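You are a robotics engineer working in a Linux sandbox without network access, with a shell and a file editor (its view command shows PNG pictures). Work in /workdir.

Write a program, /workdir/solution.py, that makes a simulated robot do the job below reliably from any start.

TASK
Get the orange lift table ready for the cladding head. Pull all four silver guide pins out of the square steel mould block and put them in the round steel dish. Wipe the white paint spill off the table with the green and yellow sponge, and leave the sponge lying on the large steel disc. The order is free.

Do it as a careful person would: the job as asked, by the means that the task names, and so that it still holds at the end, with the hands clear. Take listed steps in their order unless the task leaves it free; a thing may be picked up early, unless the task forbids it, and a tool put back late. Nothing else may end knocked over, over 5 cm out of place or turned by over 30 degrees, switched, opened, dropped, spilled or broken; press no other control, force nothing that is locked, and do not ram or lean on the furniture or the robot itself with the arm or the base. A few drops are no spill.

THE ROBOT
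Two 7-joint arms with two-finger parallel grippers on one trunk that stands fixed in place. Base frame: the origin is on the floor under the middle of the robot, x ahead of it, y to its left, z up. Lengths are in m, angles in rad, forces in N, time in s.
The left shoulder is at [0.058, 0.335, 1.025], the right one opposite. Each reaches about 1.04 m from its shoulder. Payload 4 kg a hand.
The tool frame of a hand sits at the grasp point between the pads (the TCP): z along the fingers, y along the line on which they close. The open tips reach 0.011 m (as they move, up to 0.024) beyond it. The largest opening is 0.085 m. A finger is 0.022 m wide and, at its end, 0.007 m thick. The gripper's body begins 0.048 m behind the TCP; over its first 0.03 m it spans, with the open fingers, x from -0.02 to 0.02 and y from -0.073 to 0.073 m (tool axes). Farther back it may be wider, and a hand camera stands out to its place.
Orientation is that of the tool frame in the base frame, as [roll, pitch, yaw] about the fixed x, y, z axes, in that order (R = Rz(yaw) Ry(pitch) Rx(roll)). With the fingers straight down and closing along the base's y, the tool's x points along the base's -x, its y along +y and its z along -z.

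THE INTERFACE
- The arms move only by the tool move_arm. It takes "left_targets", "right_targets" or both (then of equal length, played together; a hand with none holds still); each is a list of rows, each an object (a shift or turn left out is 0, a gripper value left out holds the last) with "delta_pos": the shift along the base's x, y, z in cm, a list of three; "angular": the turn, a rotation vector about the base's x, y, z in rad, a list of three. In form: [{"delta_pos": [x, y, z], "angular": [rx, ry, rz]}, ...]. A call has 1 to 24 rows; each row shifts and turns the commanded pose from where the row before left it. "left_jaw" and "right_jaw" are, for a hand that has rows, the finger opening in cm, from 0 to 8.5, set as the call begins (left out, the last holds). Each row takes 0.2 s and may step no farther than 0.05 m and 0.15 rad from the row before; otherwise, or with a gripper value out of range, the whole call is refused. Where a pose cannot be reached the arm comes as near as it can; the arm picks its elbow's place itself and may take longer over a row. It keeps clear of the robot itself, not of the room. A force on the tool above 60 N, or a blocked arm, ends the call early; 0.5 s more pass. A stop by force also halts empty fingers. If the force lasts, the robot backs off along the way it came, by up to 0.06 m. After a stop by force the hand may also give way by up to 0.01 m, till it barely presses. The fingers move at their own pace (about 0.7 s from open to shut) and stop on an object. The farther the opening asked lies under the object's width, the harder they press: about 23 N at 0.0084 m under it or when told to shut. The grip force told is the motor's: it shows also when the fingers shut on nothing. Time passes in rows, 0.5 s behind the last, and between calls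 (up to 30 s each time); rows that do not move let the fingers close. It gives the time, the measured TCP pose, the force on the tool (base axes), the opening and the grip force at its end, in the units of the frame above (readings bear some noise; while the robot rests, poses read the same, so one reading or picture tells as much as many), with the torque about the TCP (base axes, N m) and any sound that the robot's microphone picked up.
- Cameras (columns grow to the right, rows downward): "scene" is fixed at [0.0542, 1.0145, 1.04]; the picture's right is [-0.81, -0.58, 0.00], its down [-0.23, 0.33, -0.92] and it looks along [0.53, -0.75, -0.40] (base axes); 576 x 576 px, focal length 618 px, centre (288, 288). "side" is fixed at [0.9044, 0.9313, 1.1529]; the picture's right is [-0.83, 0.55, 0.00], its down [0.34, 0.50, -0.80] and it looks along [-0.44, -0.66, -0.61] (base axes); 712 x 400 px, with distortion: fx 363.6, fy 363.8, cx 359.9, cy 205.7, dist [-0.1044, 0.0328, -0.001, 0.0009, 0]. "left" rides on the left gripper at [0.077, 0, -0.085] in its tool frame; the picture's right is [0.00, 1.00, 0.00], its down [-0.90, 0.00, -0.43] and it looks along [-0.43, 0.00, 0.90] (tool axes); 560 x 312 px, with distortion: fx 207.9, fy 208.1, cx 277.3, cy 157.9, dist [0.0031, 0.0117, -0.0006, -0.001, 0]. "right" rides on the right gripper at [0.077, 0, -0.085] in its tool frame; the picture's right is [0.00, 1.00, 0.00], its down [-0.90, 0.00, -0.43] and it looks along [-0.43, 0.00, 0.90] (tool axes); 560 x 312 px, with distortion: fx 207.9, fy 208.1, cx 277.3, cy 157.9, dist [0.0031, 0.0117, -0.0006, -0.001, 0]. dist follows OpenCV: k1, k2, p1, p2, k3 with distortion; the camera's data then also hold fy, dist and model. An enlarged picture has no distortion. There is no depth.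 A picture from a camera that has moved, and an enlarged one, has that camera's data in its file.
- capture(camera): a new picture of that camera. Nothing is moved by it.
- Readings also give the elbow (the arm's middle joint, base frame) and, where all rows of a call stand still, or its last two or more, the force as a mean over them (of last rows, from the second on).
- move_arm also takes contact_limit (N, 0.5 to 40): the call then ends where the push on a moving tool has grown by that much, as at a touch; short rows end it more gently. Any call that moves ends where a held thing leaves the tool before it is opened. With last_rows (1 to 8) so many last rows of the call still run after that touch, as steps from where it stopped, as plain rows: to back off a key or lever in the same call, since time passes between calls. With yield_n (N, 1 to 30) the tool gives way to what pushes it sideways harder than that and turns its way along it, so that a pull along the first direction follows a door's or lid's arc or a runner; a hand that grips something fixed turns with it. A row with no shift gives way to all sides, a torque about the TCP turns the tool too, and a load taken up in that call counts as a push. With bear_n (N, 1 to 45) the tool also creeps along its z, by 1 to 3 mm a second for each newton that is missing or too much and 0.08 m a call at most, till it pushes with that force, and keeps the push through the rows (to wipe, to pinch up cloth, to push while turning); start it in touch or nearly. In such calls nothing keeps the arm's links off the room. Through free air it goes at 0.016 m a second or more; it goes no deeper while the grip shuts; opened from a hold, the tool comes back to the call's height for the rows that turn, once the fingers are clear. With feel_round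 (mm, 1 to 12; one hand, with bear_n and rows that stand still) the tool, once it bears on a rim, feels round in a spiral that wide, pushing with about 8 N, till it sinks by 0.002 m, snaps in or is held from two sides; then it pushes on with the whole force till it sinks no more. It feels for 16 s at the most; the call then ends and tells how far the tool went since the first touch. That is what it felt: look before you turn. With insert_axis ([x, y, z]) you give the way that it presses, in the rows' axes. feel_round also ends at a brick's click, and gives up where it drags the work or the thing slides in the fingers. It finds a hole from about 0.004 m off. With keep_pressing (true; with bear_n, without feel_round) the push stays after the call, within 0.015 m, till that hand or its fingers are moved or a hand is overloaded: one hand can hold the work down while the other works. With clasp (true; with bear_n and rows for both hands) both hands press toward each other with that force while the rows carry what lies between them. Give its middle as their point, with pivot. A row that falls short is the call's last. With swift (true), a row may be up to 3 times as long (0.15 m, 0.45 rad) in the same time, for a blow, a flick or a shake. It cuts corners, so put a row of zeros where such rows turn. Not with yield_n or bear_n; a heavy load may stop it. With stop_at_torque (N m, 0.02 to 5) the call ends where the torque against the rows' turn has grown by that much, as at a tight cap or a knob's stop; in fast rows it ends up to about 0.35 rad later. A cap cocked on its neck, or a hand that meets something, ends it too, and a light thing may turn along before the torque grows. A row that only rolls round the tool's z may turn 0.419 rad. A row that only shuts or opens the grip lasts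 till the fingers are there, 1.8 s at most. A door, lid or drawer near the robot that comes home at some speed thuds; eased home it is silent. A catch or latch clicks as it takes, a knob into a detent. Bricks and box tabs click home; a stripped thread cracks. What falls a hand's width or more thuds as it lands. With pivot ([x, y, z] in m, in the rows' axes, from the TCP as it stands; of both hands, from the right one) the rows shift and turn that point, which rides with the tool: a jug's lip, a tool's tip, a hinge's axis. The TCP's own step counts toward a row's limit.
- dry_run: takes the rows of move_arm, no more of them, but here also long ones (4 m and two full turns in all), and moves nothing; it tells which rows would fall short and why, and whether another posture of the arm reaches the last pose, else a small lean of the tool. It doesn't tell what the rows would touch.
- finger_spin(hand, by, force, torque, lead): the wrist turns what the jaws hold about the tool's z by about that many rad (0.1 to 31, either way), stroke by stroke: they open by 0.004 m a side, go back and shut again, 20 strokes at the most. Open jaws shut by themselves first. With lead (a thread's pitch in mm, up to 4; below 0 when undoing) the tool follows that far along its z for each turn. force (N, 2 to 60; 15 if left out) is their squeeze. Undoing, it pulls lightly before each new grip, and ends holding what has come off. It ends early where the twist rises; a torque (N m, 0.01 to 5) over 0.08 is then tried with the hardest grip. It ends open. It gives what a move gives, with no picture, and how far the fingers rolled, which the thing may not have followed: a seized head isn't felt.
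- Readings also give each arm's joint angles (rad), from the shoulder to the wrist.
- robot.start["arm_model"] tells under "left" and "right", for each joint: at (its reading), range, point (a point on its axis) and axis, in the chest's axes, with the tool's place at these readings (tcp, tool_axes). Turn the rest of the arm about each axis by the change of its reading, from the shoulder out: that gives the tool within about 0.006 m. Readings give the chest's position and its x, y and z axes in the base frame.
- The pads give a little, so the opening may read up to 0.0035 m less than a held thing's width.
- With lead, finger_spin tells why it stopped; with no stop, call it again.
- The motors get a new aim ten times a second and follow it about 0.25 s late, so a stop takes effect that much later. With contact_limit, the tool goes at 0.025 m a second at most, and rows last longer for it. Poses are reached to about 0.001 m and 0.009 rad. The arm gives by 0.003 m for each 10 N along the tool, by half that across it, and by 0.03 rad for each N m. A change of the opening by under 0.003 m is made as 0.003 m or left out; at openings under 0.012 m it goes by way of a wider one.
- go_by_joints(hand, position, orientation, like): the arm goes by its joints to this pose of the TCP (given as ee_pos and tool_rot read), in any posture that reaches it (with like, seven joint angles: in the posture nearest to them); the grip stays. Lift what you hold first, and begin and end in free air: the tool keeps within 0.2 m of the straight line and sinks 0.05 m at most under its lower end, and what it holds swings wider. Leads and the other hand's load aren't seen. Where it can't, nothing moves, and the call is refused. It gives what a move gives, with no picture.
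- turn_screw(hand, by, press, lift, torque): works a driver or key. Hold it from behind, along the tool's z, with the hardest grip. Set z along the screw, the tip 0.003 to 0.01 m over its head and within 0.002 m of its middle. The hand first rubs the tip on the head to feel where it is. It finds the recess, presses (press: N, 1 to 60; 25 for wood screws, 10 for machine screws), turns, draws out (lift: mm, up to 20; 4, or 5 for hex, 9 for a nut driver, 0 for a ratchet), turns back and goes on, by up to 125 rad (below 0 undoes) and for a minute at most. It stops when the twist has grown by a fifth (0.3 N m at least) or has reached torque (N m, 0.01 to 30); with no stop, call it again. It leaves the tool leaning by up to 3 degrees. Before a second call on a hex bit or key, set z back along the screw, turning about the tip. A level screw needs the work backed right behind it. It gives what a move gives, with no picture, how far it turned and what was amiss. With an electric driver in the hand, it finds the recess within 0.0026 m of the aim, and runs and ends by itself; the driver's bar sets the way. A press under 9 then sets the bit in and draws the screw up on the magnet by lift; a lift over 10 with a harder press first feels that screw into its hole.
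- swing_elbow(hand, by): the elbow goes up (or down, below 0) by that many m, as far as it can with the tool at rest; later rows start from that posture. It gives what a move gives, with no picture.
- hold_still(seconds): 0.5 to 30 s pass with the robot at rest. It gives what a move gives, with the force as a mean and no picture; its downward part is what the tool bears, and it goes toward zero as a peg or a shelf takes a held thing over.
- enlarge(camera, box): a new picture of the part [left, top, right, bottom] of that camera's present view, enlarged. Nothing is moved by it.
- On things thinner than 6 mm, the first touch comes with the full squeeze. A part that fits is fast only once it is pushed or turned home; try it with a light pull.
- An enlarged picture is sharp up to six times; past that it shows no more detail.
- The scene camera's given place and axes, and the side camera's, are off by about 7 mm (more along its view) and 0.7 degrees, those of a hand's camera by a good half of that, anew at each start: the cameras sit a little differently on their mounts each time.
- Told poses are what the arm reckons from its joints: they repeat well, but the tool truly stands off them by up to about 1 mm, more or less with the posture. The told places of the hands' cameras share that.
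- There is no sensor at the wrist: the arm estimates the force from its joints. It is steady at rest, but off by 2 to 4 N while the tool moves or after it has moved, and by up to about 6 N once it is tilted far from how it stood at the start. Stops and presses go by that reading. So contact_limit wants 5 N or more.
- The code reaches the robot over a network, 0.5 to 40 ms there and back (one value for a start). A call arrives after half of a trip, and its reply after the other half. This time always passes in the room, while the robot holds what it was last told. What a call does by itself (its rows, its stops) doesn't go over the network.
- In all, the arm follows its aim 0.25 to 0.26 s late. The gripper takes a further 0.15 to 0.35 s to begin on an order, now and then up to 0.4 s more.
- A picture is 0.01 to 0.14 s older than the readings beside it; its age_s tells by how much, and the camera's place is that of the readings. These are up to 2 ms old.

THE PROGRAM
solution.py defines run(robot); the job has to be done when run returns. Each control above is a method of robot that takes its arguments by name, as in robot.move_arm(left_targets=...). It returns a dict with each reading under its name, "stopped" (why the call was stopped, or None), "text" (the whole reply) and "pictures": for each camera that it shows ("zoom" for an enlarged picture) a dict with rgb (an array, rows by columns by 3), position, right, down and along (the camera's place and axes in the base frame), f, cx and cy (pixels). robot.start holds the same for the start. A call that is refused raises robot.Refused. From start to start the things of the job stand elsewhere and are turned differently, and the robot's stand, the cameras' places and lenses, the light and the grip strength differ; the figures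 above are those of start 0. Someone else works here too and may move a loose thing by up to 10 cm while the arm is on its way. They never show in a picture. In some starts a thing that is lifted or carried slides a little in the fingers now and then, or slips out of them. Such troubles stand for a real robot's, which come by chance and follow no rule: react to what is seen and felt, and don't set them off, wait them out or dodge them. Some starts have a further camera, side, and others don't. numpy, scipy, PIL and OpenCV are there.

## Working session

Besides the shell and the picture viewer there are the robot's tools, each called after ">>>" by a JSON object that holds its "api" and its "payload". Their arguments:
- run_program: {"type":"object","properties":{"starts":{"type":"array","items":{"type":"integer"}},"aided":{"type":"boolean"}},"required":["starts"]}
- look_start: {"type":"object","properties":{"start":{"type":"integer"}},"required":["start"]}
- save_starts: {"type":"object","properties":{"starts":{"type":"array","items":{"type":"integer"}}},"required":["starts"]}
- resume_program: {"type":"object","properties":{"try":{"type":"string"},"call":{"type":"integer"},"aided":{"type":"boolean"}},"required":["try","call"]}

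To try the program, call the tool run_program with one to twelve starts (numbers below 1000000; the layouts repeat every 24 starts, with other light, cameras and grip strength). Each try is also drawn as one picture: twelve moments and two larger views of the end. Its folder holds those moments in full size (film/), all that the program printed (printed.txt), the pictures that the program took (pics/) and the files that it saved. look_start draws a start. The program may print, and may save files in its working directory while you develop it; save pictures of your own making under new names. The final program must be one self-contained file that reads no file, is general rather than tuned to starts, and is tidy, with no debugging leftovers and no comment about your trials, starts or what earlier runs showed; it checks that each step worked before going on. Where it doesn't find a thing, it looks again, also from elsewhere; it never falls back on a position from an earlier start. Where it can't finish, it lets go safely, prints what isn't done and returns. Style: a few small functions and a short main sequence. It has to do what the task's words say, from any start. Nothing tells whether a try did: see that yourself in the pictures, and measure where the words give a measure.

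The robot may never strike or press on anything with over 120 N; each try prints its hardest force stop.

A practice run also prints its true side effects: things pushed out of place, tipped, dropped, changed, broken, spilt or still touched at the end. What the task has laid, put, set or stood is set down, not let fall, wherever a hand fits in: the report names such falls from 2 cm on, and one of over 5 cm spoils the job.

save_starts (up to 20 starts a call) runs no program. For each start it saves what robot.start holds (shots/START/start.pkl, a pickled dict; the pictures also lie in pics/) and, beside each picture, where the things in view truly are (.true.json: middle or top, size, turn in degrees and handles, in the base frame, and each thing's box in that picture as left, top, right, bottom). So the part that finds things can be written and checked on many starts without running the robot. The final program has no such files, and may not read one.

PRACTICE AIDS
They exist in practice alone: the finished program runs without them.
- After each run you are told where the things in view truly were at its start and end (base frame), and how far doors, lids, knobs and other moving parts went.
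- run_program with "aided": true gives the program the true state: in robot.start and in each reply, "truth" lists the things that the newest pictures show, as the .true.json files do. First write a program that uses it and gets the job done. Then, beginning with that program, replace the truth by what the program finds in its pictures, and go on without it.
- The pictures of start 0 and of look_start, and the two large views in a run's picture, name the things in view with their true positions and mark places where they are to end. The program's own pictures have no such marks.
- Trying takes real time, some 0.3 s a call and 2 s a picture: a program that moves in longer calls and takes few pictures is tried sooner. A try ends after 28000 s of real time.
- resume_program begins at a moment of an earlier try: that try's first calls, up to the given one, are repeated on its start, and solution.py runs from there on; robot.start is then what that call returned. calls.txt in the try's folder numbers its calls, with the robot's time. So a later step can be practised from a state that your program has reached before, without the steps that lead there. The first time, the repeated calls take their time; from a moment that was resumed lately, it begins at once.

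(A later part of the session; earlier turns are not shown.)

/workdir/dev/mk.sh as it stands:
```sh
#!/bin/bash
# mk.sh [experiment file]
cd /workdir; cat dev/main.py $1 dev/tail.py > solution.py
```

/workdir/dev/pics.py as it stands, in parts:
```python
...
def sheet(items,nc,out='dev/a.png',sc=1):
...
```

>>> {"api": "run_program", "payload": {"starts": [156,157,158,159,160,161,162,163,164,165,166,167]}}

```text
start 156: the program ran to its end; ended at 312 s after 152 calls; force stops 0; side effects: none; picture: runs/024_start156/film.png
truly, at the start (base frame, m): guide pin middle [0.571, 0.312, 0.564], turned -135.0 degrees; steel parts dish middle [0.305, 0.156, 0.536], turned -22.0 degrees; guide pin middle [0.466, 0.196, 0.564], turned -135.0 degrees; guide pin middle [0.672, 0.221, 0.564], turned -135.0 degrees; guide pin middle [0.568, 0.105, 0.564], turned -135.0 degrees; sponge middle [0.74, 0.538, 0.531]; large steel disc middle [0.761, 0.337, 0.526], turned -71.0 degrees; mould block middle [0.569, 0.209, 0.54], turned -132.0 degrees; lift table top middle [0.599, 0.256, 0.507], slid to -0.0 (shut -0.16, open 0.16)
truly, at the end (base frame, m): guide pin middle [0.315, 0.174, 0.539], turned -143.0 degrees; steel parts dish middle [0.305, 0.156, 0.536], turned -22.0 degrees; guide pin middle [0.325, 0.197, 0.538], turned 66.0 degrees; guide pin middle [0.298, 0.152, 0.539], turned -123.0 degrees; guide pin middle [0.285, 0.133, 0.538], turned -130.0 degrees; sponge middle [0.76, 0.337, 0.553]; large steel disc middle [0.761, 0.337, 0.526], turned -71.0 degrees; lift table top middle [0.599, 0.256, 0.507], slid to -0.0 (shut -0.16, open 0.16); mould block middle [0.569, 0.209, 0.54], turned -132.0 degrees
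truly, parts that move: lift table top slides from -160 (shut) to 160 (open) mm: -0 at the start, -0 to -0 on the way, -0 at the end; right screen wing turns from 0 (shut) to 47 (open) degrees: -0 at the start, -0 to -0 on the way, -0 at the end; lowering valve knob turns from 0 (shut) to 90 (open) degrees: 0 at the start, 0 to 0 on the way, 0 at the end; lift pump plunger slides from 0 (shut) to 40 (open) mm: -0 at the start, -0 to -0 on the way, -0 at the end; left screen wing turns from 0 (shut) to 25 (open) degrees: 0 at the start, 0 to 0 on the way, 0 at the end; far outer jack crank turns from 0 (shut) to 1080 (open) degrees: -0 at the start, -0 to -0 on the way, -0 at the end
Done.

start 157: the program ran to its end; ended at 314 s after 151 calls; force stops 0; side effects: none; picture: runs/024_start157/film.png
truly, at the start (base frame, m): guide pin middle [0.606, 0.277, 0.564], turned -135.0 degrees; steel parts dish middle [0.349, 0.197, 0.536], turned 135.0 degrees; guide pin middle [0.502, 0.161, 0.564], turned -135.0 degrees; guide pin middle [0.707, 0.186, 0.564], turned -135.0 degrees; guide pin middle [0.603, 0.07, 0.564], turned -135.0 degrees; sponge middle [0.657, 0.467, 0.531]; large steel disc middle [0.906, 0.281, 0.526], turned 24.0 degrees; mould block middle [0.605, 0.173, 0.54], turned -132.0 degrees; lift table top middle [0.635, 0.221, 0.507], slid to -0.0 (shut -0.16, open 0.16)
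truly, at the end (base frame, m): guide pin middle [0.323, 0.156, 0.539], turned -117.0 degrees; steel parts dish middle [0.349, 0.197, 0.536], turned 135.0 degrees; guide pin middle [0.364, 0.241, 0.538], turned 89.0 degrees; guide pin middle [0.355, 0.224, 0.538], turned 61.0 degrees; guide pin middle [0.332, 0.183, 0.538], turned 45.0 degrees; sponge middle [0.909, 0.28, 0.553]; large steel disc middle [0.906, 0.281, 0.526], turned 24.0 degrees; lift table top middle [0.635, 0.221, 0.507], slid to -0.0 (shut -0.16, open 0.16); mould block middle [0.605, 0.173, 0.54], turned -132.0 degrees
truly, parts that move: lift table top slides from -160 (shut) to 160 (open) mm: -0 at the start, -0 to -0 on the way, -0 at the end; inner lift cross arm turns from -22 (shut) to 26 (open) degrees: -0 at the start, -0 to -0 on the way, -0 at the end; outer lift cross arm turns from -22 (shut) to 26 (open) degrees: -0 at the start, -0 to -0 on the way, -0 at the end; right screen wing turns from 0 (shut) to 47 (open) degrees: -0 at the start, -0 to -0 on the way, -0 at the end; lowering valve knob turns from 0 (shut) to 90 (open) degrees: 0 at the start, 0 to 0 on the way, 0 at the end; lift pump plunger slides from 0 (shut) to 40 (open) mm: -0 at the start, -0 to -0 on the way, -0 at the end; left screen wing turns from 0 (shut) to 25 (open) degrees: 0 at the start, 0 to 0 on the way, 0 at the end
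Done.

start 158: the program ran to its end; ended at 314 s after 152 calls; force stops 0; side effects: none; picture: runs/024_start158/film.png
truly, at the start (base frame, m): guide pin middle [0.606, 0.277, 0.564], turned -135.0 degrees; steel parts dish middle [0.376, 0.095, 0.536], turned 30.0 degrees; guide pin middle [0.502, 0.161, 0.564], turned -135.0 degrees; guide pin middle [0.707, 0.186, 0.564], turned -135.0 degrees; guide pin middle [0.603, 0.07, 0.564], turned -135.0 degrees; sponge middle [0.646, 0.516, 0.531]; large steel disc middle [0.839, 0.366, 0.526], turned -88.0 degrees; mould block middle [0.605, 0.173, 0.54], turned -132.0 degrees; lift table top middle [0.635, 0.221, 0.507], slid to -0.0 (shut -0.16, open 0.16)
truly, at the end (base frame, m): guide pin middle [0.374, 0.101, 0.538], turned -134.0 degrees; steel parts dish middle [0.376, 0.095, 0.536], turned 30.0 degrees; guide pin middle [0.397, 0.131, 0.539], turned -134.0 degrees; guide pin middle [0.364, 0.09, 0.548], turned -135.0 degrees; guide pin middle [0.356, 0.078, 0.538], turned -130.0 degrees; sponge middle [0.839, 0.366, 0.553]; large steel disc middle [0.839, 0.366, 0.526], turned -88.0 degrees; lift table top middle [0.635, 0.221, 0.507], slid to -0.0 (shut -0.16, open 0.16); mould block middle [0.605, 0.173, 0.54], turned -132.0 degrees
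truly, parts that move: lift table top slides from -160 (shut) to 160 (open) mm: -0 at the start, -0 to -0 on the way, -0 at the end; inner lift cross arm turns from -22 (shut) to 26 (open) degrees: -0 at the start, -0 to -0 on the way, -0 at the end; outer lift cross arm turns from -22 (shut) to 26 (open) degrees: -0 at the start, -0 to -0 on the way, -0 at the end; right screen wing turns from 0 (shut) to 47 (open) degrees: -0 at the start, -0 to -0 on the way, -0 at the end; far inner jack crank turns from 0 (shut) to 1080 (open) degrees: -0 at the start, -0 to -0 on the way, -0 at the end; far outer jack crank turns from 0 (shut) to 1080 (open) degrees: -0 at the start, -0 to -0 on the way, -0 at the end; lift pump plunger slides from 0 (shut) to 40 (open) mm: -0 at the start, -0 to -0 on the way, -0 at the end; left screen wing turns from 0 (shut) to 25 (open) degrees: 0 at the start, 0 to 0 on the way, 0 at the end
Done.

start 159: the program ran to its end; ended at 347 s after 179 calls; force stops 0; side effects: none; picture: runs/024_start159/film.png
truly, at the start (base frame, m): guide pin middle [0.606, 0.347, 0.564], turned -135.0 degrees; steel parts dish middle [0.448, 0.108, 0.536], turned -48.0 degrees; guide pin middle [0.502, 0.231, 0.564], turned -135.0 degrees; guide pin middle [0.707, 0.256, 0.564], turned -135.0 degrees; guide pin middle [0.603, 0.14, 0.564], turned -135.0 degrees; sponge middle [0.629, 0.566, 0.531]; large steel disc middle [0.787, 0.432, 0.526], turned -13.0 degrees; mould block middle [0.605, 0.244, 0.54], turned -132.0 degrees; lift table top middle [0.635, 0.292, 0.507], slid to -0.0 (shut -0.16, open 0.16)
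truly, at the end (base frame, m): guide pin middle [0.448, 0.124, 0.538], turned -119.0 degrees; steel parts dish middle [0.448, 0.108, 0.536], turned -48.0 degrees; guide pin middle [0.463, 0.144, 0.538], turned -120.0 degrees; guide pin middle [0.437, 0.101, 0.538], turned -124.0 degrees; guide pin middle [0.444, 0.075, 0.538], turned -122.0 degrees; sponge middle [0.787, 0.432, 0.553]; large steel disc middle [0.787, 0.432, 0.526], turned -13.0 degrees; lift table top middle [0.635, 0.292, 0.507], slid to -0.0 (shut -0.16, open 0.16); mould block middle [0.605, 0.244, 0.54], turned -132.0 degrees
truly, parts that move: lift table top slides from -160 (shut) to 160 (open) mm: -0 at the start, -0 to -0 on the way, -0 at the end; right screen wing turns from 0 (shut) to 47 (open) degrees: -0 at the start, -0 to -0 on the way, -0 at the end; far inner jack crank turns from 0 (shut) to 1080 (open) degrees: -0 at the start, -0 to -0 on the way, -0 at the end; left screen wing turns from 0 (shut) to 25 (open) degrees: 0 at the start, 0 to 0 on the way, 0 at the end; lift pump plunger slides from 0 (shut) to 40 (open) mm: -0 at the start, -0 to -0 on the way, -0 at the end
move_pin: the thing slipped out of the fingers
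Done.

start 160: the program ran to its end; ended at 313 s after 151 calls; force stops 0; side effects: none; picture: runs/024_start160/film.png
truly, at the start (base frame, m): guide pin middle [0.642, 0.312, 0.564], turned -135.0 degrees; steel parts dish middle [0.457, 0.072, 0.536], turned 121.0 degrees; guide pin middle [0.537, 0.196, 0.564], turned -135.0 degrees; guide pin middle [0.743, 0.221, 0.564], turned -135.0 degrees; guide pin middle [0.638, 0.105, 0.564], turned -135.0 degrees; sponge middle [0.74, 0.588, 0.531]; large steel disc middle [0.835, 0.442, 0.526], turned 44.0 degrees; mould block middle [0.64, 0.209, 0.54], turned -132.0 degrees
truly, at the end (base frame, m): guide pin middle [0.461, 0.084, 0.538], turned -131.0 degrees; steel parts dish middle [0.457, 0.072, 0.536], turned 121.0 degrees; guide pin middle [0.472, 0.1, 0.538], turned -126.0 degrees; guide pin middle [0.447, 0.063, 0.539], turned -125.0 degrees; guide pin middle [0.434, 0.044, 0.538], turned -128.0 degrees; sponge middle [0.835, 0.44, 0.553]; large steel disc middle [0.835, 0.442, 0.526], turned 44.0 degrees; lift table top middle [0.67, 0.256, 0.507], slid to -0.0 (shut -0.16, open 0.16); mould block middle [0.64, 0.209, 0.54], turned -132.0 degrees
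truly, parts that move: lift table top slides from -160 (shut) to 160 (open) mm: -0 at the start, -0 to -0 on the way, -0 at the end; inner lift cross arm turns from -22 (shut) to 26 (open) degrees: -0 at the start, -0 to -0 on the way, -0 at the end; outer lift cross arm turns from -22 (shut) to 26 (open) degrees: -0 at the start, -0 to -0 on the way, -0 at the end; right screen wing turns from 0 (shut) to 47 (open) degrees: -0 at the start, -0 to -0 on the way, -0 at the end; lowering valve knob turns from 0 (shut) to 90 (open) degrees: 0 at the start, 0 to 0 on the way, 0 at the end; lift pump plunger slides from 0 (shut) to 40 (open) mm: -0 at the start, -0 to -0 on the way, -0 at the end; far outer jack crank turns from 0 (shut) to 1080 (open) degrees: -0 at the start, -0 to -0 on the way, -0 at the end; far inner jack crank turns from 0 (shut) to 1080 (open) degrees: -0 at the start, -0 to -0 on the way, -0 at the end
Done.

start 161: the program ran to its end; ended at 306 s after 153 calls; force stops 0; side effects: none; picture: runs/024_start161/film.png
truly, at the start (base frame, m): guide pin middle [0.571, 0.312, 0.564], turned -135.0 degrees; steel parts dish middle [0.274, 0.17, 0.536], turned 135.0 degrees; guide pin middle [0.466, 0.196, 0.564], turned -135.0 degrees; guide pin middle [0.672, 0.221, 0.564], turned -135.0 degrees; guide pin middle [0.568, 0.105, 0.564], turned -135.0 degrees; sponge middle [0.689, 0.567, 0.531]; large steel disc middle [0.82, 0.395, 0.526], turned 159.0 degrees; mould block middle [0.569, 0.209, 0.54], turned -132.0 degrees; lift table top middle [0.599, 0.256, 0.507], slid to -0.0 (shut -0.16, open 0.16)
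truly, at the end (base frame, m): guide pin middle [0.278, 0.183, 0.538], turned -132.0 degrees; steel parts dish middle [0.274, 0.17, 0.536], turned 135.0 degrees; guide pin middle [0.291, 0.199, 0.538], turned -129.0 degrees; guide pin middle [0.265, 0.165, 0.539], turned -130.0 degrees; guide pin middle [0.25, 0.143, 0.538], turned -130.0 degrees; sponge middle [0.822, 0.395, 0.553]; large steel disc middle [0.82, 0.395, 0.526], turned 159.0 degrees; lift table top middle [0.599, 0.256, 0.507], slid to -0.0 (shut -0.16, open 0.16); mould block middle [0.569, 0.209, 0.54], turned -132.0 degrees
truly, parts that move: lift table top slides from -160 (shut) to 160 (open) mm: -0 at the start, -0 to -0 on the way, -0 at the end; inner lift cross arm turns from -22 (shut) to 26 (open) degrees: -0 at the start, -0 to -0 on the way, -0 at the end; outer lift cross arm turns from -22 (shut) to 26 (open) degrees: -0 at the start, -0 to -0 on the way, -0 at the end; right screen wing turns from 0 (shut) to 47 (open) degrees: -0 at the start, -0 to -0 on the way, -0 at the end; lowering valve knob turns from 0 (shut) to 90 (open) degrees: 0 at the start, 0 to 0 on the way, 0 at the end; lift pump plunger slides from 0 (shut) to 40 (open) mm: -0 at the start, -0 to -0 on the way, -0 at the end; far outer jack crank turns from 0 (shut) to 1080 (open) degrees: -0 at the start, -0 to -0 on the way, -0 at the end; left screen wing turns from 0 (shut) to 25 (open) degrees: 0 at the start, 0 to 0 on the way, 0 at the end
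Done.

start 162: the program ran to its end; ended at 302 s after 151 calls; force stops 0; side effects: none; picture: runs/024_start162/film.png
truly, at the start (base frame, m): guide pin middle [0.571, 0.312, 0.564], turned -135.0 degrees; steel parts dish middle [0.319, 0.132, 0.536], turned 124.0 degrees; guide pin middle [0.466, 0.196, 0.564], turned -135.0 degrees; guide pin middle [0.672, 0.221, 0.564], turned -135.0 degrees; guide pin middle [0.568, 0.105, 0.564], turned -135.0 degrees; sponge middle [0.607, 0.545, 0.531]; large steel disc middle [0.81, 0.398, 0.526], turned -128.0 degrees; mould block middle [0.569, 0.209, 0.54], turned -132.0 degrees; lift table top middle [0.599, 0.256, 0.507], slid to -0.0 (shut -0.16, open 0.16)
truly, at the end (base frame, m): guide pin middle [0.325, 0.147, 0.538], turned -134.0 degrees; steel parts dish middle [0.319, 0.132, 0.536], turned 124.0 degrees; guide pin middle [0.337, 0.163, 0.538], turned -129.0 degrees; guide pin middle [0.306, 0.121, 0.539], turned -128.0 degrees; guide pin middle [0.288, 0.104, 0.539], turned -133.0 degrees; sponge middle [0.808, 0.399, 0.553]; large steel disc middle [0.81, 0.398, 0.526], turned -128.0 degrees; lift table top middle [0.599, 0.256, 0.507], slid to -0.0 (shut -0.16, open 0.16); mould block middle [0.569, 0.209, 0.54], turned -132.0 degrees
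truly, parts that move: lift table top slides from -160 (shut) to 160 (open) mm: -0 at the start, -0 to -0 on the way, -0 at the end; inner lift cross arm turns from -22 (shut) to 26 (open) degrees: -0 at the start, -0 to -0 on the way, -0 at the end; outer lift cross arm turns from -22 (shut) to 26 (open) degrees: -0 at the start, -0 to -0 on the way, -0 at the end; right screen wing turns from 0 (shut) to 47 (open) degrees: -0 at the start, -0 to -0 on the way, -0 at the end; lowering valve knob turns from 0 (shut) to 90 (open) degrees: 0 at the start, 0 to 0 on the way, 0 at the end; far inner jack crank turns from 0 (shut) to 1080 (open) degrees: -0 at the start, -0 to -0 on the way, -0 at the end; lift pump plunger slides from 0 (shut) to 40 (open) mm: -0 at the start, -0 to -0 on the way, -0 at the end; far outer jack crank turns from 0 (shut) to 1080 (open) degrees: -0 at the start, -0 to -0 on the way, -0 at the end
Done.

start 163: the program ran to its end; ended at 303 s after 151 calls; force stops 0; side effects: none; picture: runs/024_start163/film.png
truly, at the start (base frame, m): guide pin middle [0.606, 0.277, 0.564], turned -135.0 degrees; steel parts dish middle [0.371, 0.145, 0.536], turned -135.0 degrees; guide pin middle [0.502, 0.161, 0.564], turned -135.0 degrees; guide pin middle [0.707, 0.186, 0.564], turned -135.0 degrees; guide pin middle [0.603, 0.07, 0.564], turned -135.0 degrees; sponge middle [0.681, 0.53, 0.531]; large steel disc middle [0.827, 0.28, 0.526], turned -36.0 degrees; mould block middle [0.605, 0.173, 0.54], turned -132.0 degrees; lift table top middle [0.635, 0.221, 0.507], slid to -0.0 (shut -0.16, open 0.16)
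truly, at the end (base frame, m): guide pin middle [0.373, 0.156, 0.538], turned -124.0 degrees; steel parts dish middle [0.371, 0.145, 0.536], turned -135.0 degrees; guide pin middle [0.379, 0.179, 0.539], turned -124.0 degrees; guide pin middle [0.362, 0.138, 0.538], turned -122.0 degrees; guide pin middle [0.34, 0.109, 0.538], turned -123.0 degrees; sponge middle [0.824, 0.278, 0.553]; large steel disc middle [0.827, 0.28, 0.526], turned -36.0 degrees; lift table top middle [0.635, 0.221, 0.507], slid to -0.0 (shut -0.16, open 0.16); mould block middle [0.605, 0.173, 0.54], turned -132.0 degrees
truly, parts that move: lift table top slides from -160 (shut) to 160 (open) mm: -0 at the start, -0 to -0 on the way, -0 at the end; inner lift cross arm turns from -22 (shut) to 26 (open) degrees: -0 at the start, -0 to -0 on the way, -0 at the end; outer lift cross arm turns from -22 (shut) to 26 (open) degrees: -0 at the start, -0 to -0 on the way, -0 at the end; right screen wing turns from 0 (shut) to 47 (open) degrees: -0 at the start, -0 to -0 on the way, -0 at the end; lift pump plunger slides from 0 (shut) to 40 (open) mm: -0 at the start, -0 to -0 on the way, -0 at the end; far inner jack crank turns from 0 (shut) to 1080 (open) degrees: -0 at the start, -0 to -0 on the way, -0 at the end; far outer jack crank turns from 0 (shut) to 1080 (open) degrees: -0 at the start, -0 to -0 on the way, -0 at the end; lift ram rod slides from -80 (shut) to 160 (open) mm: -0 at the start, -0 to -0 on the way, -0 at the end
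Done.

start 164: the program ran to its end; ended at 337 s after 169 calls; force stops 0; side effects: none; picture: runs/024_start164/film.png
truly, at the start (base frame, m): guide pin middle [0.571, 0.312, 0.564], turned -135.0 degrees; steel parts dish middle [0.334, 0.255, 0.536], turned 137.0 degrees; guide pin middle [0.466, 0.196, 0.564], turned -135.0 degrees; guide pin middle [0.672, 0.221, 0.564], turned -135.0 degrees; guide pin middle [0.568, 0.105, 0.564], turned -135.0 degrees; sponge middle [0.614, 0.547, 0.531]; large steel disc middle [0.682, 0.386, 0.526], turned -47.0 degrees; mould block middle [0.569, 0.209, 0.54], turned -132.0 degrees; lift table top middle [0.599, 0.256, 0.507], slid to -0.0 (shut -0.16, open 0.16)
truly, at the end (base frame, m): guide pin middle [0.318, 0.223, 0.538], turned -112.0 degrees; steel parts dish middle [0.334, 0.255, 0.536], turned 137.0 degrees; guide pin middle [0.339, 0.288, 0.538], turned -109.0 degrees; guide pin middle [0.325, 0.245, 0.538], turned -108.0 degrees; guide pin middle [0.332, 0.268, 0.538], turned -110.0 degrees; sponge middle [0.681, 0.386, 0.553]; large steel disc middle [0.682, 0.386, 0.526], turned -47.0 degrees; lift table top middle [0.599, 0.256, 0.507], slid to -0.0 (shut -0.16, open 0.16); mould block middle [0.569, 0.209, 0.54], turned -132.0 degrees
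truly, parts that move: lift table top slides from -160 (shut) to 160 (open) mm: -0 at the start, -0 to -0 on the way, -0 at the end; inner lift cross arm turns from -22 (shut) to 26 (open) degrees: -0 at the start, -0 to -0 on the way, -0 at the end; outer lift cross arm turns from -22 (shut) to 26 (open) degrees: -0 at the start, -0 to -0 on the way, -0 at the end; right screen wing turns from 0 (shut) to 47 (open) degrees: -0 at the start, -0 to -0 on the way, -0 at the end; lowering valve knob turns from 0 (shut) to 90 (open) degrees: 0 at the start, 0 to 0 on the way, 0 at the end; far inner jack crank turns from 0 (shut) to 1080 (open) degrees: -0 at the start, -0 to -0 on the way, -0 at the end; lift ram rod slides from -80 (shut) to 160 (open) mm: -0 at the start, -0 to -0 on the way, -0 at the end; far outer jack crank turns from 0 (shut) to 1080 (open) degrees: -0 at the start, -0 to -0 on the way, -0 at the end
clear_spill: the hand did not arrive
clear_spill: the hand did not arrive
Done.

start 165: the program ran to its end; ended at 311 s after 151 calls; force stops 0; side effects: none; picture: runs/024_start165/film.png
truly, at the start (base frame, m): guide pin middle [0.571, 0.312, 0.564], turned -135.0 degrees; steel parts dish middle [0.369, 0.109, 0.536], turned -136.0 degrees; guide pin middle [0.466, 0.196, 0.564], turned -135.0 degrees; guide pin middle [0.672, 0.221, 0.564], turned -135.0 degrees; guide pin middle [0.568, 0.105, 0.564], turned -135.0 degrees; sponge middle [0.679, 0.563, 0.531]; large steel disc middle [0.76, 0.328, 0.526], turned 137.0 degrees; mould block middle [0.569, 0.209, 0.54], turned -132.0 degrees; lift table top middle [0.599, 0.256, 0.507], slid to -0.0 (shut -0.16, open 0.16)
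truly, at the end (base frame, m): guide pin middle [0.372, 0.121, 0.538], turned -129.0 degrees; steel parts dish middle [0.369, 0.109, 0.536], turned -136.0 degrees; guide pin middle [0.381, 0.141, 0.538], turned -128.0 degrees; guide pin middle [0.359, 0.102, 0.538], turned -126.0 degrees; guide pin middle [0.345, 0.086, 0.538], turned -129.0 degrees; sponge middle [0.761, 0.33, 0.553]; large steel disc middle [0.76, 0.328, 0.526], turned 137.0 degrees; lift table top middle [0.599, 0.256, 0.507], slid to -0.0 (shut -0.16, open 0.16); mould block middle [0.569, 0.209, 0.54], turned -132.0 degrees
truly, parts that move: lift table top slides from -160 (shut) to 160 (open) mm: -0 at the start, -0 to -0 on the way, -0 at the end; inner lift cross arm turns from -22 (shut) to 26 (open) degrees: -0 at the start, -0 to -0 on the way, -0 at the end; outer lift cross arm turns from -22 (shut) to 26 (open) degrees: -0 at the start, -0 to -0 on the way, -0 at the end; right screen wing turns from 0 (shut) to 47 (open) degrees: -0 at the start, -0 to -0 on the way, -0 at the end; lift pump plunger slides from 0 (shut) to 40 (open) mm: -0 at the start, -0 to -0 on the way, -0 at the end; far outer jack crank turns from 0 (shut) to 1080 (open) degrees: -0 at the start, -0 to -0 on the way, -0 at the end; far inner jack crank turns from 0 (shut) to 1080 (open) degrees: -0 at the start, -0 to -0 on the way, -0 at the end; left screen wing turns from 0 (shut) to 25 (open) degrees: 0 at the start, 0 to 0 on the way, 0 at the end
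Done.

start 166: the program ran to its end; ended at 314 s after 151 calls; force stops 0; side effects: none; picture: runs/024_start166/film.png
truly, at the start (base frame, m): guide pin middle [0.606, 0.347, 0.564], turned -135.0 degrees; steel parts dish middle [0.396, 0.151, 0.536], turned 45.0 degrees; guide pin middle [0.502, 0.231, 0.564], turned -135.0 degrees; guide pin middle [0.707, 0.256, 0.564], turned -135.0 degrees; guide pin middle [0.603, 0.14, 0.564], turned -135.0 degrees; sponge middle [0.74, 0.576, 0.531]; large steel disc middle [0.944, 0.377, 0.526], turned -5.0 degrees; mould block middle [0.605, 0.244, 0.54], turned -132.0 degrees; lift table top middle [0.635, 0.292, 0.507], slid to -0.0 (shut -0.16, open 0.16)
truly, at the end (base frame, m): guide pin middle [0.396, 0.166, 0.538], turned -121.0 degrees; steel parts dish middle [0.396, 0.151, 0.536], turned 45.0 degrees; guide pin middle [0.405, 0.191, 0.539], turned -119.0 degrees; guide pin middle [0.384, 0.144, 0.538], turned -120.0 degrees; guide pin middle [0.375, 0.126, 0.538], turned -120.0 degrees; sponge middle [0.947, 0.379, 0.553]; large steel disc middle [0.944, 0.377, 0.526], turned -5.0 degrees; lift table top middle [0.635, 0.292, 0.507], slid to -0.0 (shut -0.16, open 0.16); mould block middle [0.605, 0.244, 0.54], turned -132.0 degrees
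truly, parts that move: lift table top slides from -160 (shut) to 160 (open) mm: -0 at the start, -0 to -0 on the way, -0 at the end; inner lift cross arm turns from -22 (shut) to 26 (open) degrees: -0 at the start, -0 to -0 on the way, -0 at the end; outer lift cross arm turns from -22 (shut) to 26 (open) degrees: -0 at the start, -0 to -0 on the way, -0 at the end; right screen wing turns from 0 (shut) to 47 (open) degrees: -0 at the start, -0 to -0 on the way, -0 at the end; lift pump plunger slides from 0 (shut) to 40 (open) mm: -0 at the start, -0 to -0 on the way, -0 at the end; left screen wing turns from 0 (shut) to 25 (open) degrees: 0 at the start, 0 to 0 on the way, 0 at the end; far outer jack crank turns from 0 (shut) to 1080 (open) degrees: -0 at the start, -0 to -0 on the way, -0 at the end
Done.

start 167: the program ran to its end; ended at 322 s after 161 calls; force stops 0; side effects: none; picture: runs/024_start167/film.png
truly, at the start (base frame, m): guide pin middle [0.571, 0.312, 0.564], turned -135.0 degrees; steel parts dish middle [0.332, 0.129, 0.536], turned -55.0 degrees; guide pin middle [0.466, 0.196, 0.564], turned -135.0 degrees; guide pin middle [0.672, 0.221, 0.564], turned -135.0 degrees; guide pin middle [0.568, 0.105, 0.564], turned -135.0 degrees; sponge middle [0.659, 0.354, 0.531]; large steel disc middle [0.844, 0.237, 0.526], turned -125.0 degrees; mould block middle [0.569, 0.209, 0.54], turned -132.0 degrees; lift table top middle [0.599, 0.256, 0.507], slid to -0.0 (shut -0.16, open 0.16)
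truly, at the end (base frame, m): guide pin middle [0.335, 0.141, 0.538], turned -131.0 degrees; steel parts dish middle [0.332, 0.129, 0.536], turned -55.0 degrees; guide pin middle [0.344, 0.161, 0.538], turned -131.0 degrees; guide pin middle [0.321, 0.125, 0.539], turned -129.0 degrees; guide pin middle [0.308, 0.105, 0.538], turned -130.0 degrees; sponge middle [0.846, 0.238, 0.553]; large steel disc middle [0.844, 0.237, 0.526], turned -125.0 degrees; mould block middle [0.569, 0.209, 0.54], turned -132.0 degrees; lift table top middle [0.599, 0.256, 0.507], slid to -0.0 (shut -0.16, open 0.16)
truly, parts that move: lift table top slides from -160 (shut) to 160 (open) mm: -0 at the start, -0 to -0 on the way, -0 at the end; inner lift cross arm turns from -22 (shut) to 26 (open) degrees: -0 at the start, -0 to -0 on the way, -0 at the end; outer lift cross arm turns from -22 (shut) to 26 (open) degrees: -0 at the start, -0 to -0 on the way, -0 at the end; right screen wing turns from 0 (shut) to 47 (open) degrees: -0 at the start, -0 to -0 on the way, -0 at the end; left screen wing turns from 0 (shut) to 25 (open) degrees: 0 at the start, 0 to 0 on the way, 0 at the end
move_pin: the pin 1 did not come along
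Done.
```

```bash
cd /workdir; sed -n 108,140p runs/024_start164/calls.txt | cut -c1-220; python3 - <<'E'
import sys,glob; sys.path.insert(0,'dev')
from pics import *
items=[]
for i in range(156,168):
    f=sorted(glob.glob(f'runs/024_start{i}/film/*.png'))[-1]
    a=cv2.imread(f)[...,::-1]; h,w=a.shape[:2]
    items.append((i,a[int(h*0.45):int(h*0.85),int(w*0.02):int(w*0.92)]))
print(a.shape)
sheet(items,3,sc=0.85)
E
```

```text
108 180.3 s move_arm
109 182.6 s move_arm
110 182.6 s enlarge
111 184.5 s move_arm
112 184.6 s enlarge
113 186.3 s move_arm
114 186.3 s enlarge
115 187.8 s move_arm
116 189.9 s move_arm
117 192.1 s move_arm
118 199.4 s go_by_joints
119 204.7 s move_arm
120 204.7 s enlarge
121 206.7 s move_arm
122 206.7 s enlarge
123 208.4 s move_arm
124 208.4 s enlarge
125 209.9 s move_arm
126 212.1 s move_arm
127 217.2 s move_arm
128 217.2 s enlarge
129 219.0 s move_arm
130 221.3 s move_arm
131 223.9 s move_arm
132 228.3 s move_arm
133 232.0 s move_arm
134 234.4 s move_arm
135 239.7 s move_arm
136 245.0 s move_arm
137 250.3 s move_arm
138 255.6 s move_arm
139 260.9 s move_arm
140 266.2 s move_arm
(400, 640, 3)
```

View /workdir/dev/a.png

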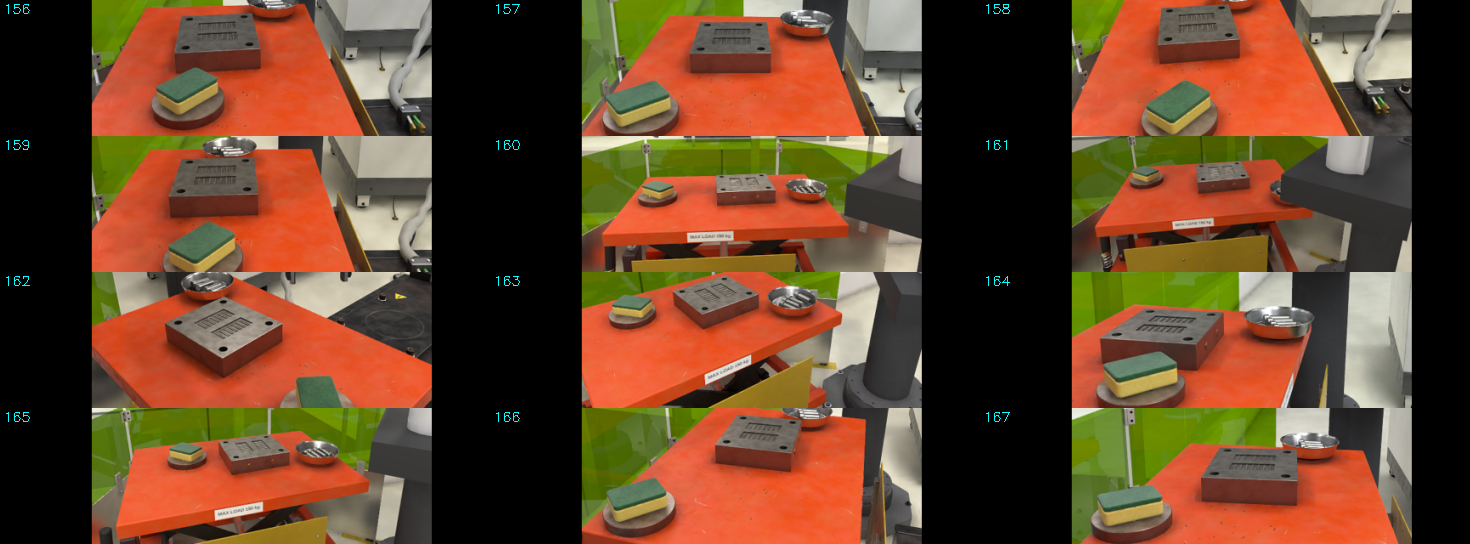

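```bash
cd /workdir; cp solution.py dev/final_a.py; dev/mk.sh
```

```text
(no output)
```

>>> {"api": "run_program", "payload": {"starts": [164], "aided": true}}

```text
start 164: the program ran to its end; ended at 310 s after 152 calls; force stops 0; side effects: none; picture: runs/025_start164/film.png
truly, at the start (base frame, m): guide pin middle [0.571, 0.312, 0.564], turned -135.0 degrees; steel parts dish middle [0.334, 0.255, 0.536], turned 137.0 degrees; guide pin middle [0.466, 0.196, 0.564], turned -135.0 degrees; guide pin middle [0.672, 0.221, 0.564], turned -135.0 degrees; guide pin middle [0.568, 0.105, 0.564], turned -135.0 degrees; sponge middle [0.614, 0.547, 0.531]; large steel disc middle [0.682, 0.386, 0.526], turned -47.0 degrees; mould block middle [0.569, 0.209, 0.54], turned -132.0 degrees; lift table top middle [0.599, 0.256, 0.507], slid to -0.0 (shut -0.16, open 0.16)
truly, at the end (base frame, m): guide pin middle [0.32, 0.222, 0.538], turned -110.0 degrees; steel parts dish middle [0.334, 0.255, 0.536], turned 137.0 degrees; guide pin middle [0.336, 0.295, 0.538], turned 96.0 degrees; guide pin middle [0.323, 0.243, 0.538], turned -107.0 degrees; guide pin middle [0.328, 0.266, 0.539], turned -110.0 degrees; sponge middle [0.682, 0.386, 0.553]; large steel disc middle [0.682, 0.386, 0.526], turned -47.0 degrees; lift table top middle [0.599, 0.256, 0.507], slid to -0.0 (shut -0.16, open 0.16); mould block middle [0.569, 0.209, 0.54], turned -132.0 degrees
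truly, parts that move: lift table top slides from -160 (shut) to 160 (open) mm: -0 at the start, -0 to -0 on the way, -0 at the end; inner lift cross arm turns from -22 (shut) to 26 (open) degrees: -0 at the start, -0 to -0 on the way, -0 at the end; outer lift cross arm turns from -22 (shut) to 26 (open) degrees: -0 at the start, -0 to -0 on the way, -0 at the end; right screen wing turns from 0 (shut) to 47 (open) degrees: -0 at the start, -0 to -0 on the way, -0 at the end; lowering valve knob turns from 0 (shut) to 90 (open) degrees: 0 at the start, 0 to 0 on the way, 0 at the end; far inner jack crank turns from 0 (shut) to 1080 (open) degrees: -0 at the start, -0 to -0 on the way, -0 at the end; lift ram rod slides from -80 (shut) to 160 (open) mm: -0 at the start, -0 to -0 on the way, -0 at the end; far outer jack crank turns from 0 (shut) to 1080 (open) degrees: -0 at the start, -0 to -0 on the way, -0 at the end
Done.
```

```bash
cd /workdir; cp dev/final_a.py solution.py; r=$(ls -d runs/*_start164 | tail -1); grep "^#" $r/trace.txt | grep -v enlarge | sed -E 's/ +/ /g; s/ F \[[^]]*\] w [0-9.]+ [0-9.]+//; s/\{[^}]*\}//' | awk -F'[# ]' '$2>=18 && $2<=128' | cut -c1-170 | awk 'NR<=14 || NR>50'
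```

```text
#19 49.7 travel<look<find 11 [0.3268, 0.2573, 0.7946] [-3.14, -0.016, -0.283] J [-0.2, 0.6, -0.7, 2.4, 0.9, 0.4, -0.9] 
#21 50.9 travel<look<see_into_dish 1 [0.3249, 0.2555, 0.7945] [-3.14, -0.016, -0.293] J [-0.2, 0.5, -0.7, 2.4, 0.9, 0.4, -0.9] 
#23 52.2 travel<look<see_head 3 [0.4133, 0.2135, 0.8226] [3.14, -0.213, -0.33] J [-0.2, 0.5, -0.7, 2.3, 1.0, 0.4, -0.9] 
#25 53.8 jaw<come_round<pull_pin 2  [0.4124, 0.2137, 0.8228] [3.14, -0.215, -0.33] J [-0.2, 0.5, -0.7, 2.3, 1.0, 0.4, -0.9] 
#26 56.7 travel<come_round<pull_pin 6 [0.4606, 0.1944, 0.6611] [3.14, -0.522, 0.073] J [1.1, 1.2, 0.7, 2.4, 0.4, -0.7, -1.3] 
#27 59.8 come_round<pull_pin<fetch_pin 13  [0.4568, 0.1943, 0.5974] [3.14, -0.518, 0.073] J [1.1, 1.4, 0.7, 2.3, 0.3, -0.8, -1.3] 
#28 61.5 jaw<take<pull_pin 2  [0.4567, 0.1942, 0.5974] [3.138, -0.518, 0.073] J [1.1, 1.4, 0.7, 2.3, 0.3, -0.8, -1.3] 
#29 63.9 take<pull_pin<fetch_pin 9  [0.4565, 0.1945, 0.6364] [3.14, -0.518, 0.073] J [1.1, 1.3, 0.7, 2.3, 0.3, -0.8, -1.3] 
#30 64.8 rise<travel<look 2 [0.4565, 0.1945, 0.6604] [3.14, -0.518, 0.073] J [1.1, 1.2, 0.7, 2.4, 0.4, -0.7, -1.3] 
#31 68.2 travel<look<find 11 [0.357, 0.2446, 0.6704] [3.14, 0.518, -0.298] J [-0.1, 1.2, -0.7, 1.8, 0.7, 1.0, -0.6] 
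#33 69.5 travel<lower<set_down 2 [0.3588, 0.2784, 0.6594] [3.138, 0.517, -0.29] J [-0.2, 1.2, -0.7, 1.8, 0.8, 1.0, -0.6] 
#34 72.2 lower<set_down<move_pin 11  [0.3593, 0.2789, 0.6055] [3.14, 0.517, -0.29] J [-0.2, 1.3, -0.6, 1.7, 0.8, 1.0, -0.6] 
#35 74.8 lower<set_down<move_pin 9  [0.3591, 0.278, 0.5747] [-3.14, 0.527, -0.286] J [-0.2, 1.4, -0.6, 1.7, 0.8, 0.9, -0.6] stopped in row 9 (left hand): the force on the
#36 76.1 jaw<set_down<move_pin 2  [0.3592, 0.278, 0.5747] [-3.14, 0.527, -0.286] J [-0.2, 1.4, -0.6, 1.7, 0.8, 0.9, -0.6] 
#84 150.1 come_round<pull_pin<fetch_pin 13  [0.6652, 0.2205, 0.5978] [3.14, -0.52, -0.182] J [0.5, 1.3, 0.6, 1.7, 0.8, -0.5, -1.2] 
#85 151.8 jaw<take<pull_pin 2  [0.6653, 0.2207, 0.5979] [3.141, -0.52, -0.182] J [0.5, 1.3, 0.6, 1.7, 0.8, -0.5, -1.2] 
#86 154.1 take<pull_pin<fetch_pin 9  [0.6655, 0.2202, 0.6375] [3.14, -0.52, -0.182] J [0.5, 1.2, 0.5, 1.8, 0.9, -0.5, -1.2] 
#87 155.1 rise<travel<look 2 [0.6655, 0.2203, 0.6599] [3.14, -0.52, -0.182] J [0.5, 1.1, 0.5, 1.8, 0.9, -0.5, -1.2] 
#88 157.8 travel<look<find 9 [0.3572, 0.2456, 0.6701] [-3.142, 0.513, -0.297] J [-0.1, 1.2, -0.7, 1.8, 0.7, 1.0, -0.6] 
#90 158.8 travel<lower<set_down 1 [0.3467, 0.2375, 0.6593] [3.134, 0.522, -0.291] J [-0.1, 1.2, -0.6, 1.8, 0.7, 1.0, -0.6] 
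#91 161.6 lower<set_down<move_pin 11  [0.3468, 0.2383, 0.6055] [-3.138, 0.52, -0.286] J [-0.1, 1.3, -0.6, 1.7, 0.8, 0.9, -0.7] 
#92 164.1 lower<set_down<move_pin 9  [0.3464, 0.2381, 0.5749] [-3.14, 0.52, -0.286] J [-0.1, 1.4, -0.6, 1.7, 0.8, 0.9, -0.7] stopped in row 9 (left hand): the force on th
#93 165.4 jaw<set_down<move_pin 2  [0.3464, 0.238, 0.5753] [-3.138, 0.52, -0.284] J [-0.1, 1.4, -0.6, 1.7, 0.8, 0.9, -0.7] 
#94 166.9 rise<set_down<move_pin 5 [0.3474, 0.2381, 0.6596] [-3.14, 0.517, -0.286] J [-0.1, 1.2, -0.6, 1.8, 0.7, 1.0, -0.7] 
#95 168.6 travel<look<find 5 [0.323, 0.256, 0.794] [-3.14, -0.014, -0.29] J [-0.3, 0.6, -0.7, 2.4, 0.9, 0.5, -0.9] 
#97 169.5 travel<look<see_into_dish 1 [0.325, 0.2553, 0.7939] [-3.14, -0.011, -0.289] J [-0.3, 0.6, -0.7, 2.4, 0.9, 0.5, -0.9] 
#99 172.4 travel<look<overviews 11 [0.5505, 0.3041, 1.0691] [3.138, -0.161, -0.773] J [-0.7, 0.6, -1.3, 1.3, 0.5, 1.4, 0.3] 
#101 175.1 travel<look<paint_left 9 [0.4601, 0.4033, 0.8451] [3.135, -0.063, 0.166] J [-0.7, 0.6, -0.8, 2.0, 0.7, 0.8, -0.6] 
#103 177.0 travel<look<find 6 [0.6246, 0.3786, 0.7673] [-3.136, -0.211, 0.079] J [-0.5, 0.9, -0.6, 1.6, 0.9, 0.7, -0.7] 
#105 178.8 travel<look<find 5 [0.5612, 0.5243, 0.778] [3.135, -0.218, 0.356] J [-0.7, 0.8, -0.6, 1.8, 0.9, 0.6, -0.7] 
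#107 181.1 jaw<come_round<take_sponge 2  [0.5612, 0.5242, 0.7776] [3.138, -0.218, 0.354] J [-0.7, 0.8, -0.6, 1.7, 0.9, 0.6, -0.7] 
#108 183.2 travel<come_round<take_sponge 8 [0.6153, 0.5459, 0.6595] [-3.136, 0.002, 1.133] J [-0.6, 1.2, -0.4, 1.2, 0.6, 0.8, -1.1] 
#109 188.1 come_round<take_sponge<clear_spill 22  [0.6156, 0.5465, 0.5498] [3.138, 0.002, 1.131] J [-0.6, 1.4, -0.4, 1.1, 0.6, 0.7, -1.1] 
#111 189.9 jaw<take<take_sponge 2  [0.6164, 0.5468, 0.5533] [3.136, 0.0, 1.131] J [-0.6, 1.4, -0.4, 1.1, 0.6, 0.7, -1.1] 
#112 192.2 take<take_sponge<clear_spill 9  [0.6149, 0.5458, 0.5895] [3.136, 0.0, 1.131] J [-0.6, 1.3, -0.4, 1.2, 0.6, 0.7, -1.1] 
#113 194.9 rise<travel<lower 4 [0.6155, 0.5463, 0.6603] [3.136, 0.0, 1.131] J [-0.6, 1.2, -0.4, 1.2, 0.6, 0.8, -1.1] 
#114 199.2 travel<lower<wipe 19 [0.5751, 0.4146, 0.66] [-3.134, -0.002, -1.318] J [-0.6, 1.2, -0.8, 1.6, 1.1, 0.9, 0.7] 
#115 202.9 lower<wipe<clear_spill 16  [0.5757, 0.4166, 0.5813] [3.14, 0.003, -1.318] J [-0.6, 1.4, -0.8, 1.5, 1.2, 0.8, 0.6] 
#116 205.4 lower<wipe<clear_spill 9  [0.576, 0.4159, 0.5551] [3.134, -0.004, -1.317] J [-0.6, 1.4, -0.7, 1.5, 1.3, 0.8, 0.6] stopped in row 9 (left hand): the force on th
#117 206.5 lower<wipe<clear_spill 3  [0.5751, 0.4159, 0.5498] [-3.138, 0.004, -1.318] J [-0.6, 1.4, -0.7, 1.5, 1.3, 0.8, 0.6] 
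#118 211.8 wipe<clear_spill<attempt 24  [0.5275, 0.467, 0.5501] [-3.134, -0.002, -1.313] J [-0.7, 1.4, -0.7, 1.6, 1.3, 0.7, 0.6] 
#119 217.1 wipe<clear_spill<attempt 24  [0.4794, 0.395, 0.5492] [3.138, 0.007, -1.316] J [-0.5, 1.3, -0.6, 1.8, 1.5, 0.6, 0.2] 
#120 222.4 wipe<clear_spill<attempt 24  [0.5491, 0.3783, 0.5497] [3.126, -0.003, -1.321] J [-0.5, 1.4, -0.7, 1.6, 1.3, 0.7, 0.5] 
#121 227.8 wipe<clear_spill<attempt 24  [0.5728, 0.4564, 0.5503] [-3.133, -0.003, -1.316] J [-0.6, 1.4, -0.7, 1.4, 1.2, 0.7, 0.7] 
#122 233.1 wipe<clear_spill<attempt 24  [0.4939, 0.4327, 0.5484] [-3.135, 0.007, -1.31] J [-0.6, 1.3, -0.5, 1.7, 1.4, 0.5, 0.4] 
#123 238.4 wipe<clear_spill<attempt 24  [0.5371, 0.3743, 0.5492] [3.133, -0.004, -1.314] J [-0.5, 1.4, -0.6, 1.6, 1.3, 0.6, 0.4] 
#124 243.7 wipe<clear_spill<attempt 24  [0.5405, 0.4436, 0.5498] [-3.133, -0.003, -1.316] J [-0.6, 1.4, -0.6, 1.6, 1.3, 0.6, 0.6] 
#125 249.0 wipe<clear_spill<attempt 24  [0.5384, 0.4078, 0.5493] [3.141, 0.0, -1.316] J [-0.5, 1.4, -0.6, 1.6, 1.3, 0.6, 0.5] 
#126 254.3 wipe<clear_spill<attempt 24  [0.4926, 0.3913, 0.5493] [-3.14, -0.006, -1.319] J [-0.4, 1.3, -0.4, 1.8, 1.4, 0.4, 0.3] 
#127 259.6 wipe<clear_spill<attempt 24  [0.542, 0.382, 0.5498] [-3.141, 0.005, -1.309] J [-0.4, 1.3, -0.5, 1.6, 1.2, 0.5, 0.5] 
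#128 265.0 wipe<clear_spill<attempt 24  [0.5728, 0.445, 0.5495] [3.133, 0.003, -1.319] J [-0.5, 1.4, -0.6, 1.4, 1.1, 0.7, 0.8] 
```

```bash
cd /workdir && cmp solution.py dev/final_a.py && echo same && wc -l solution.py && python -m py_compile solution.py && echo ok && grep -n -i -E 'trace|debug|truth|open\(|imwrite|pickle' solution.py
```

```text
same
860 solution.py
ok
```

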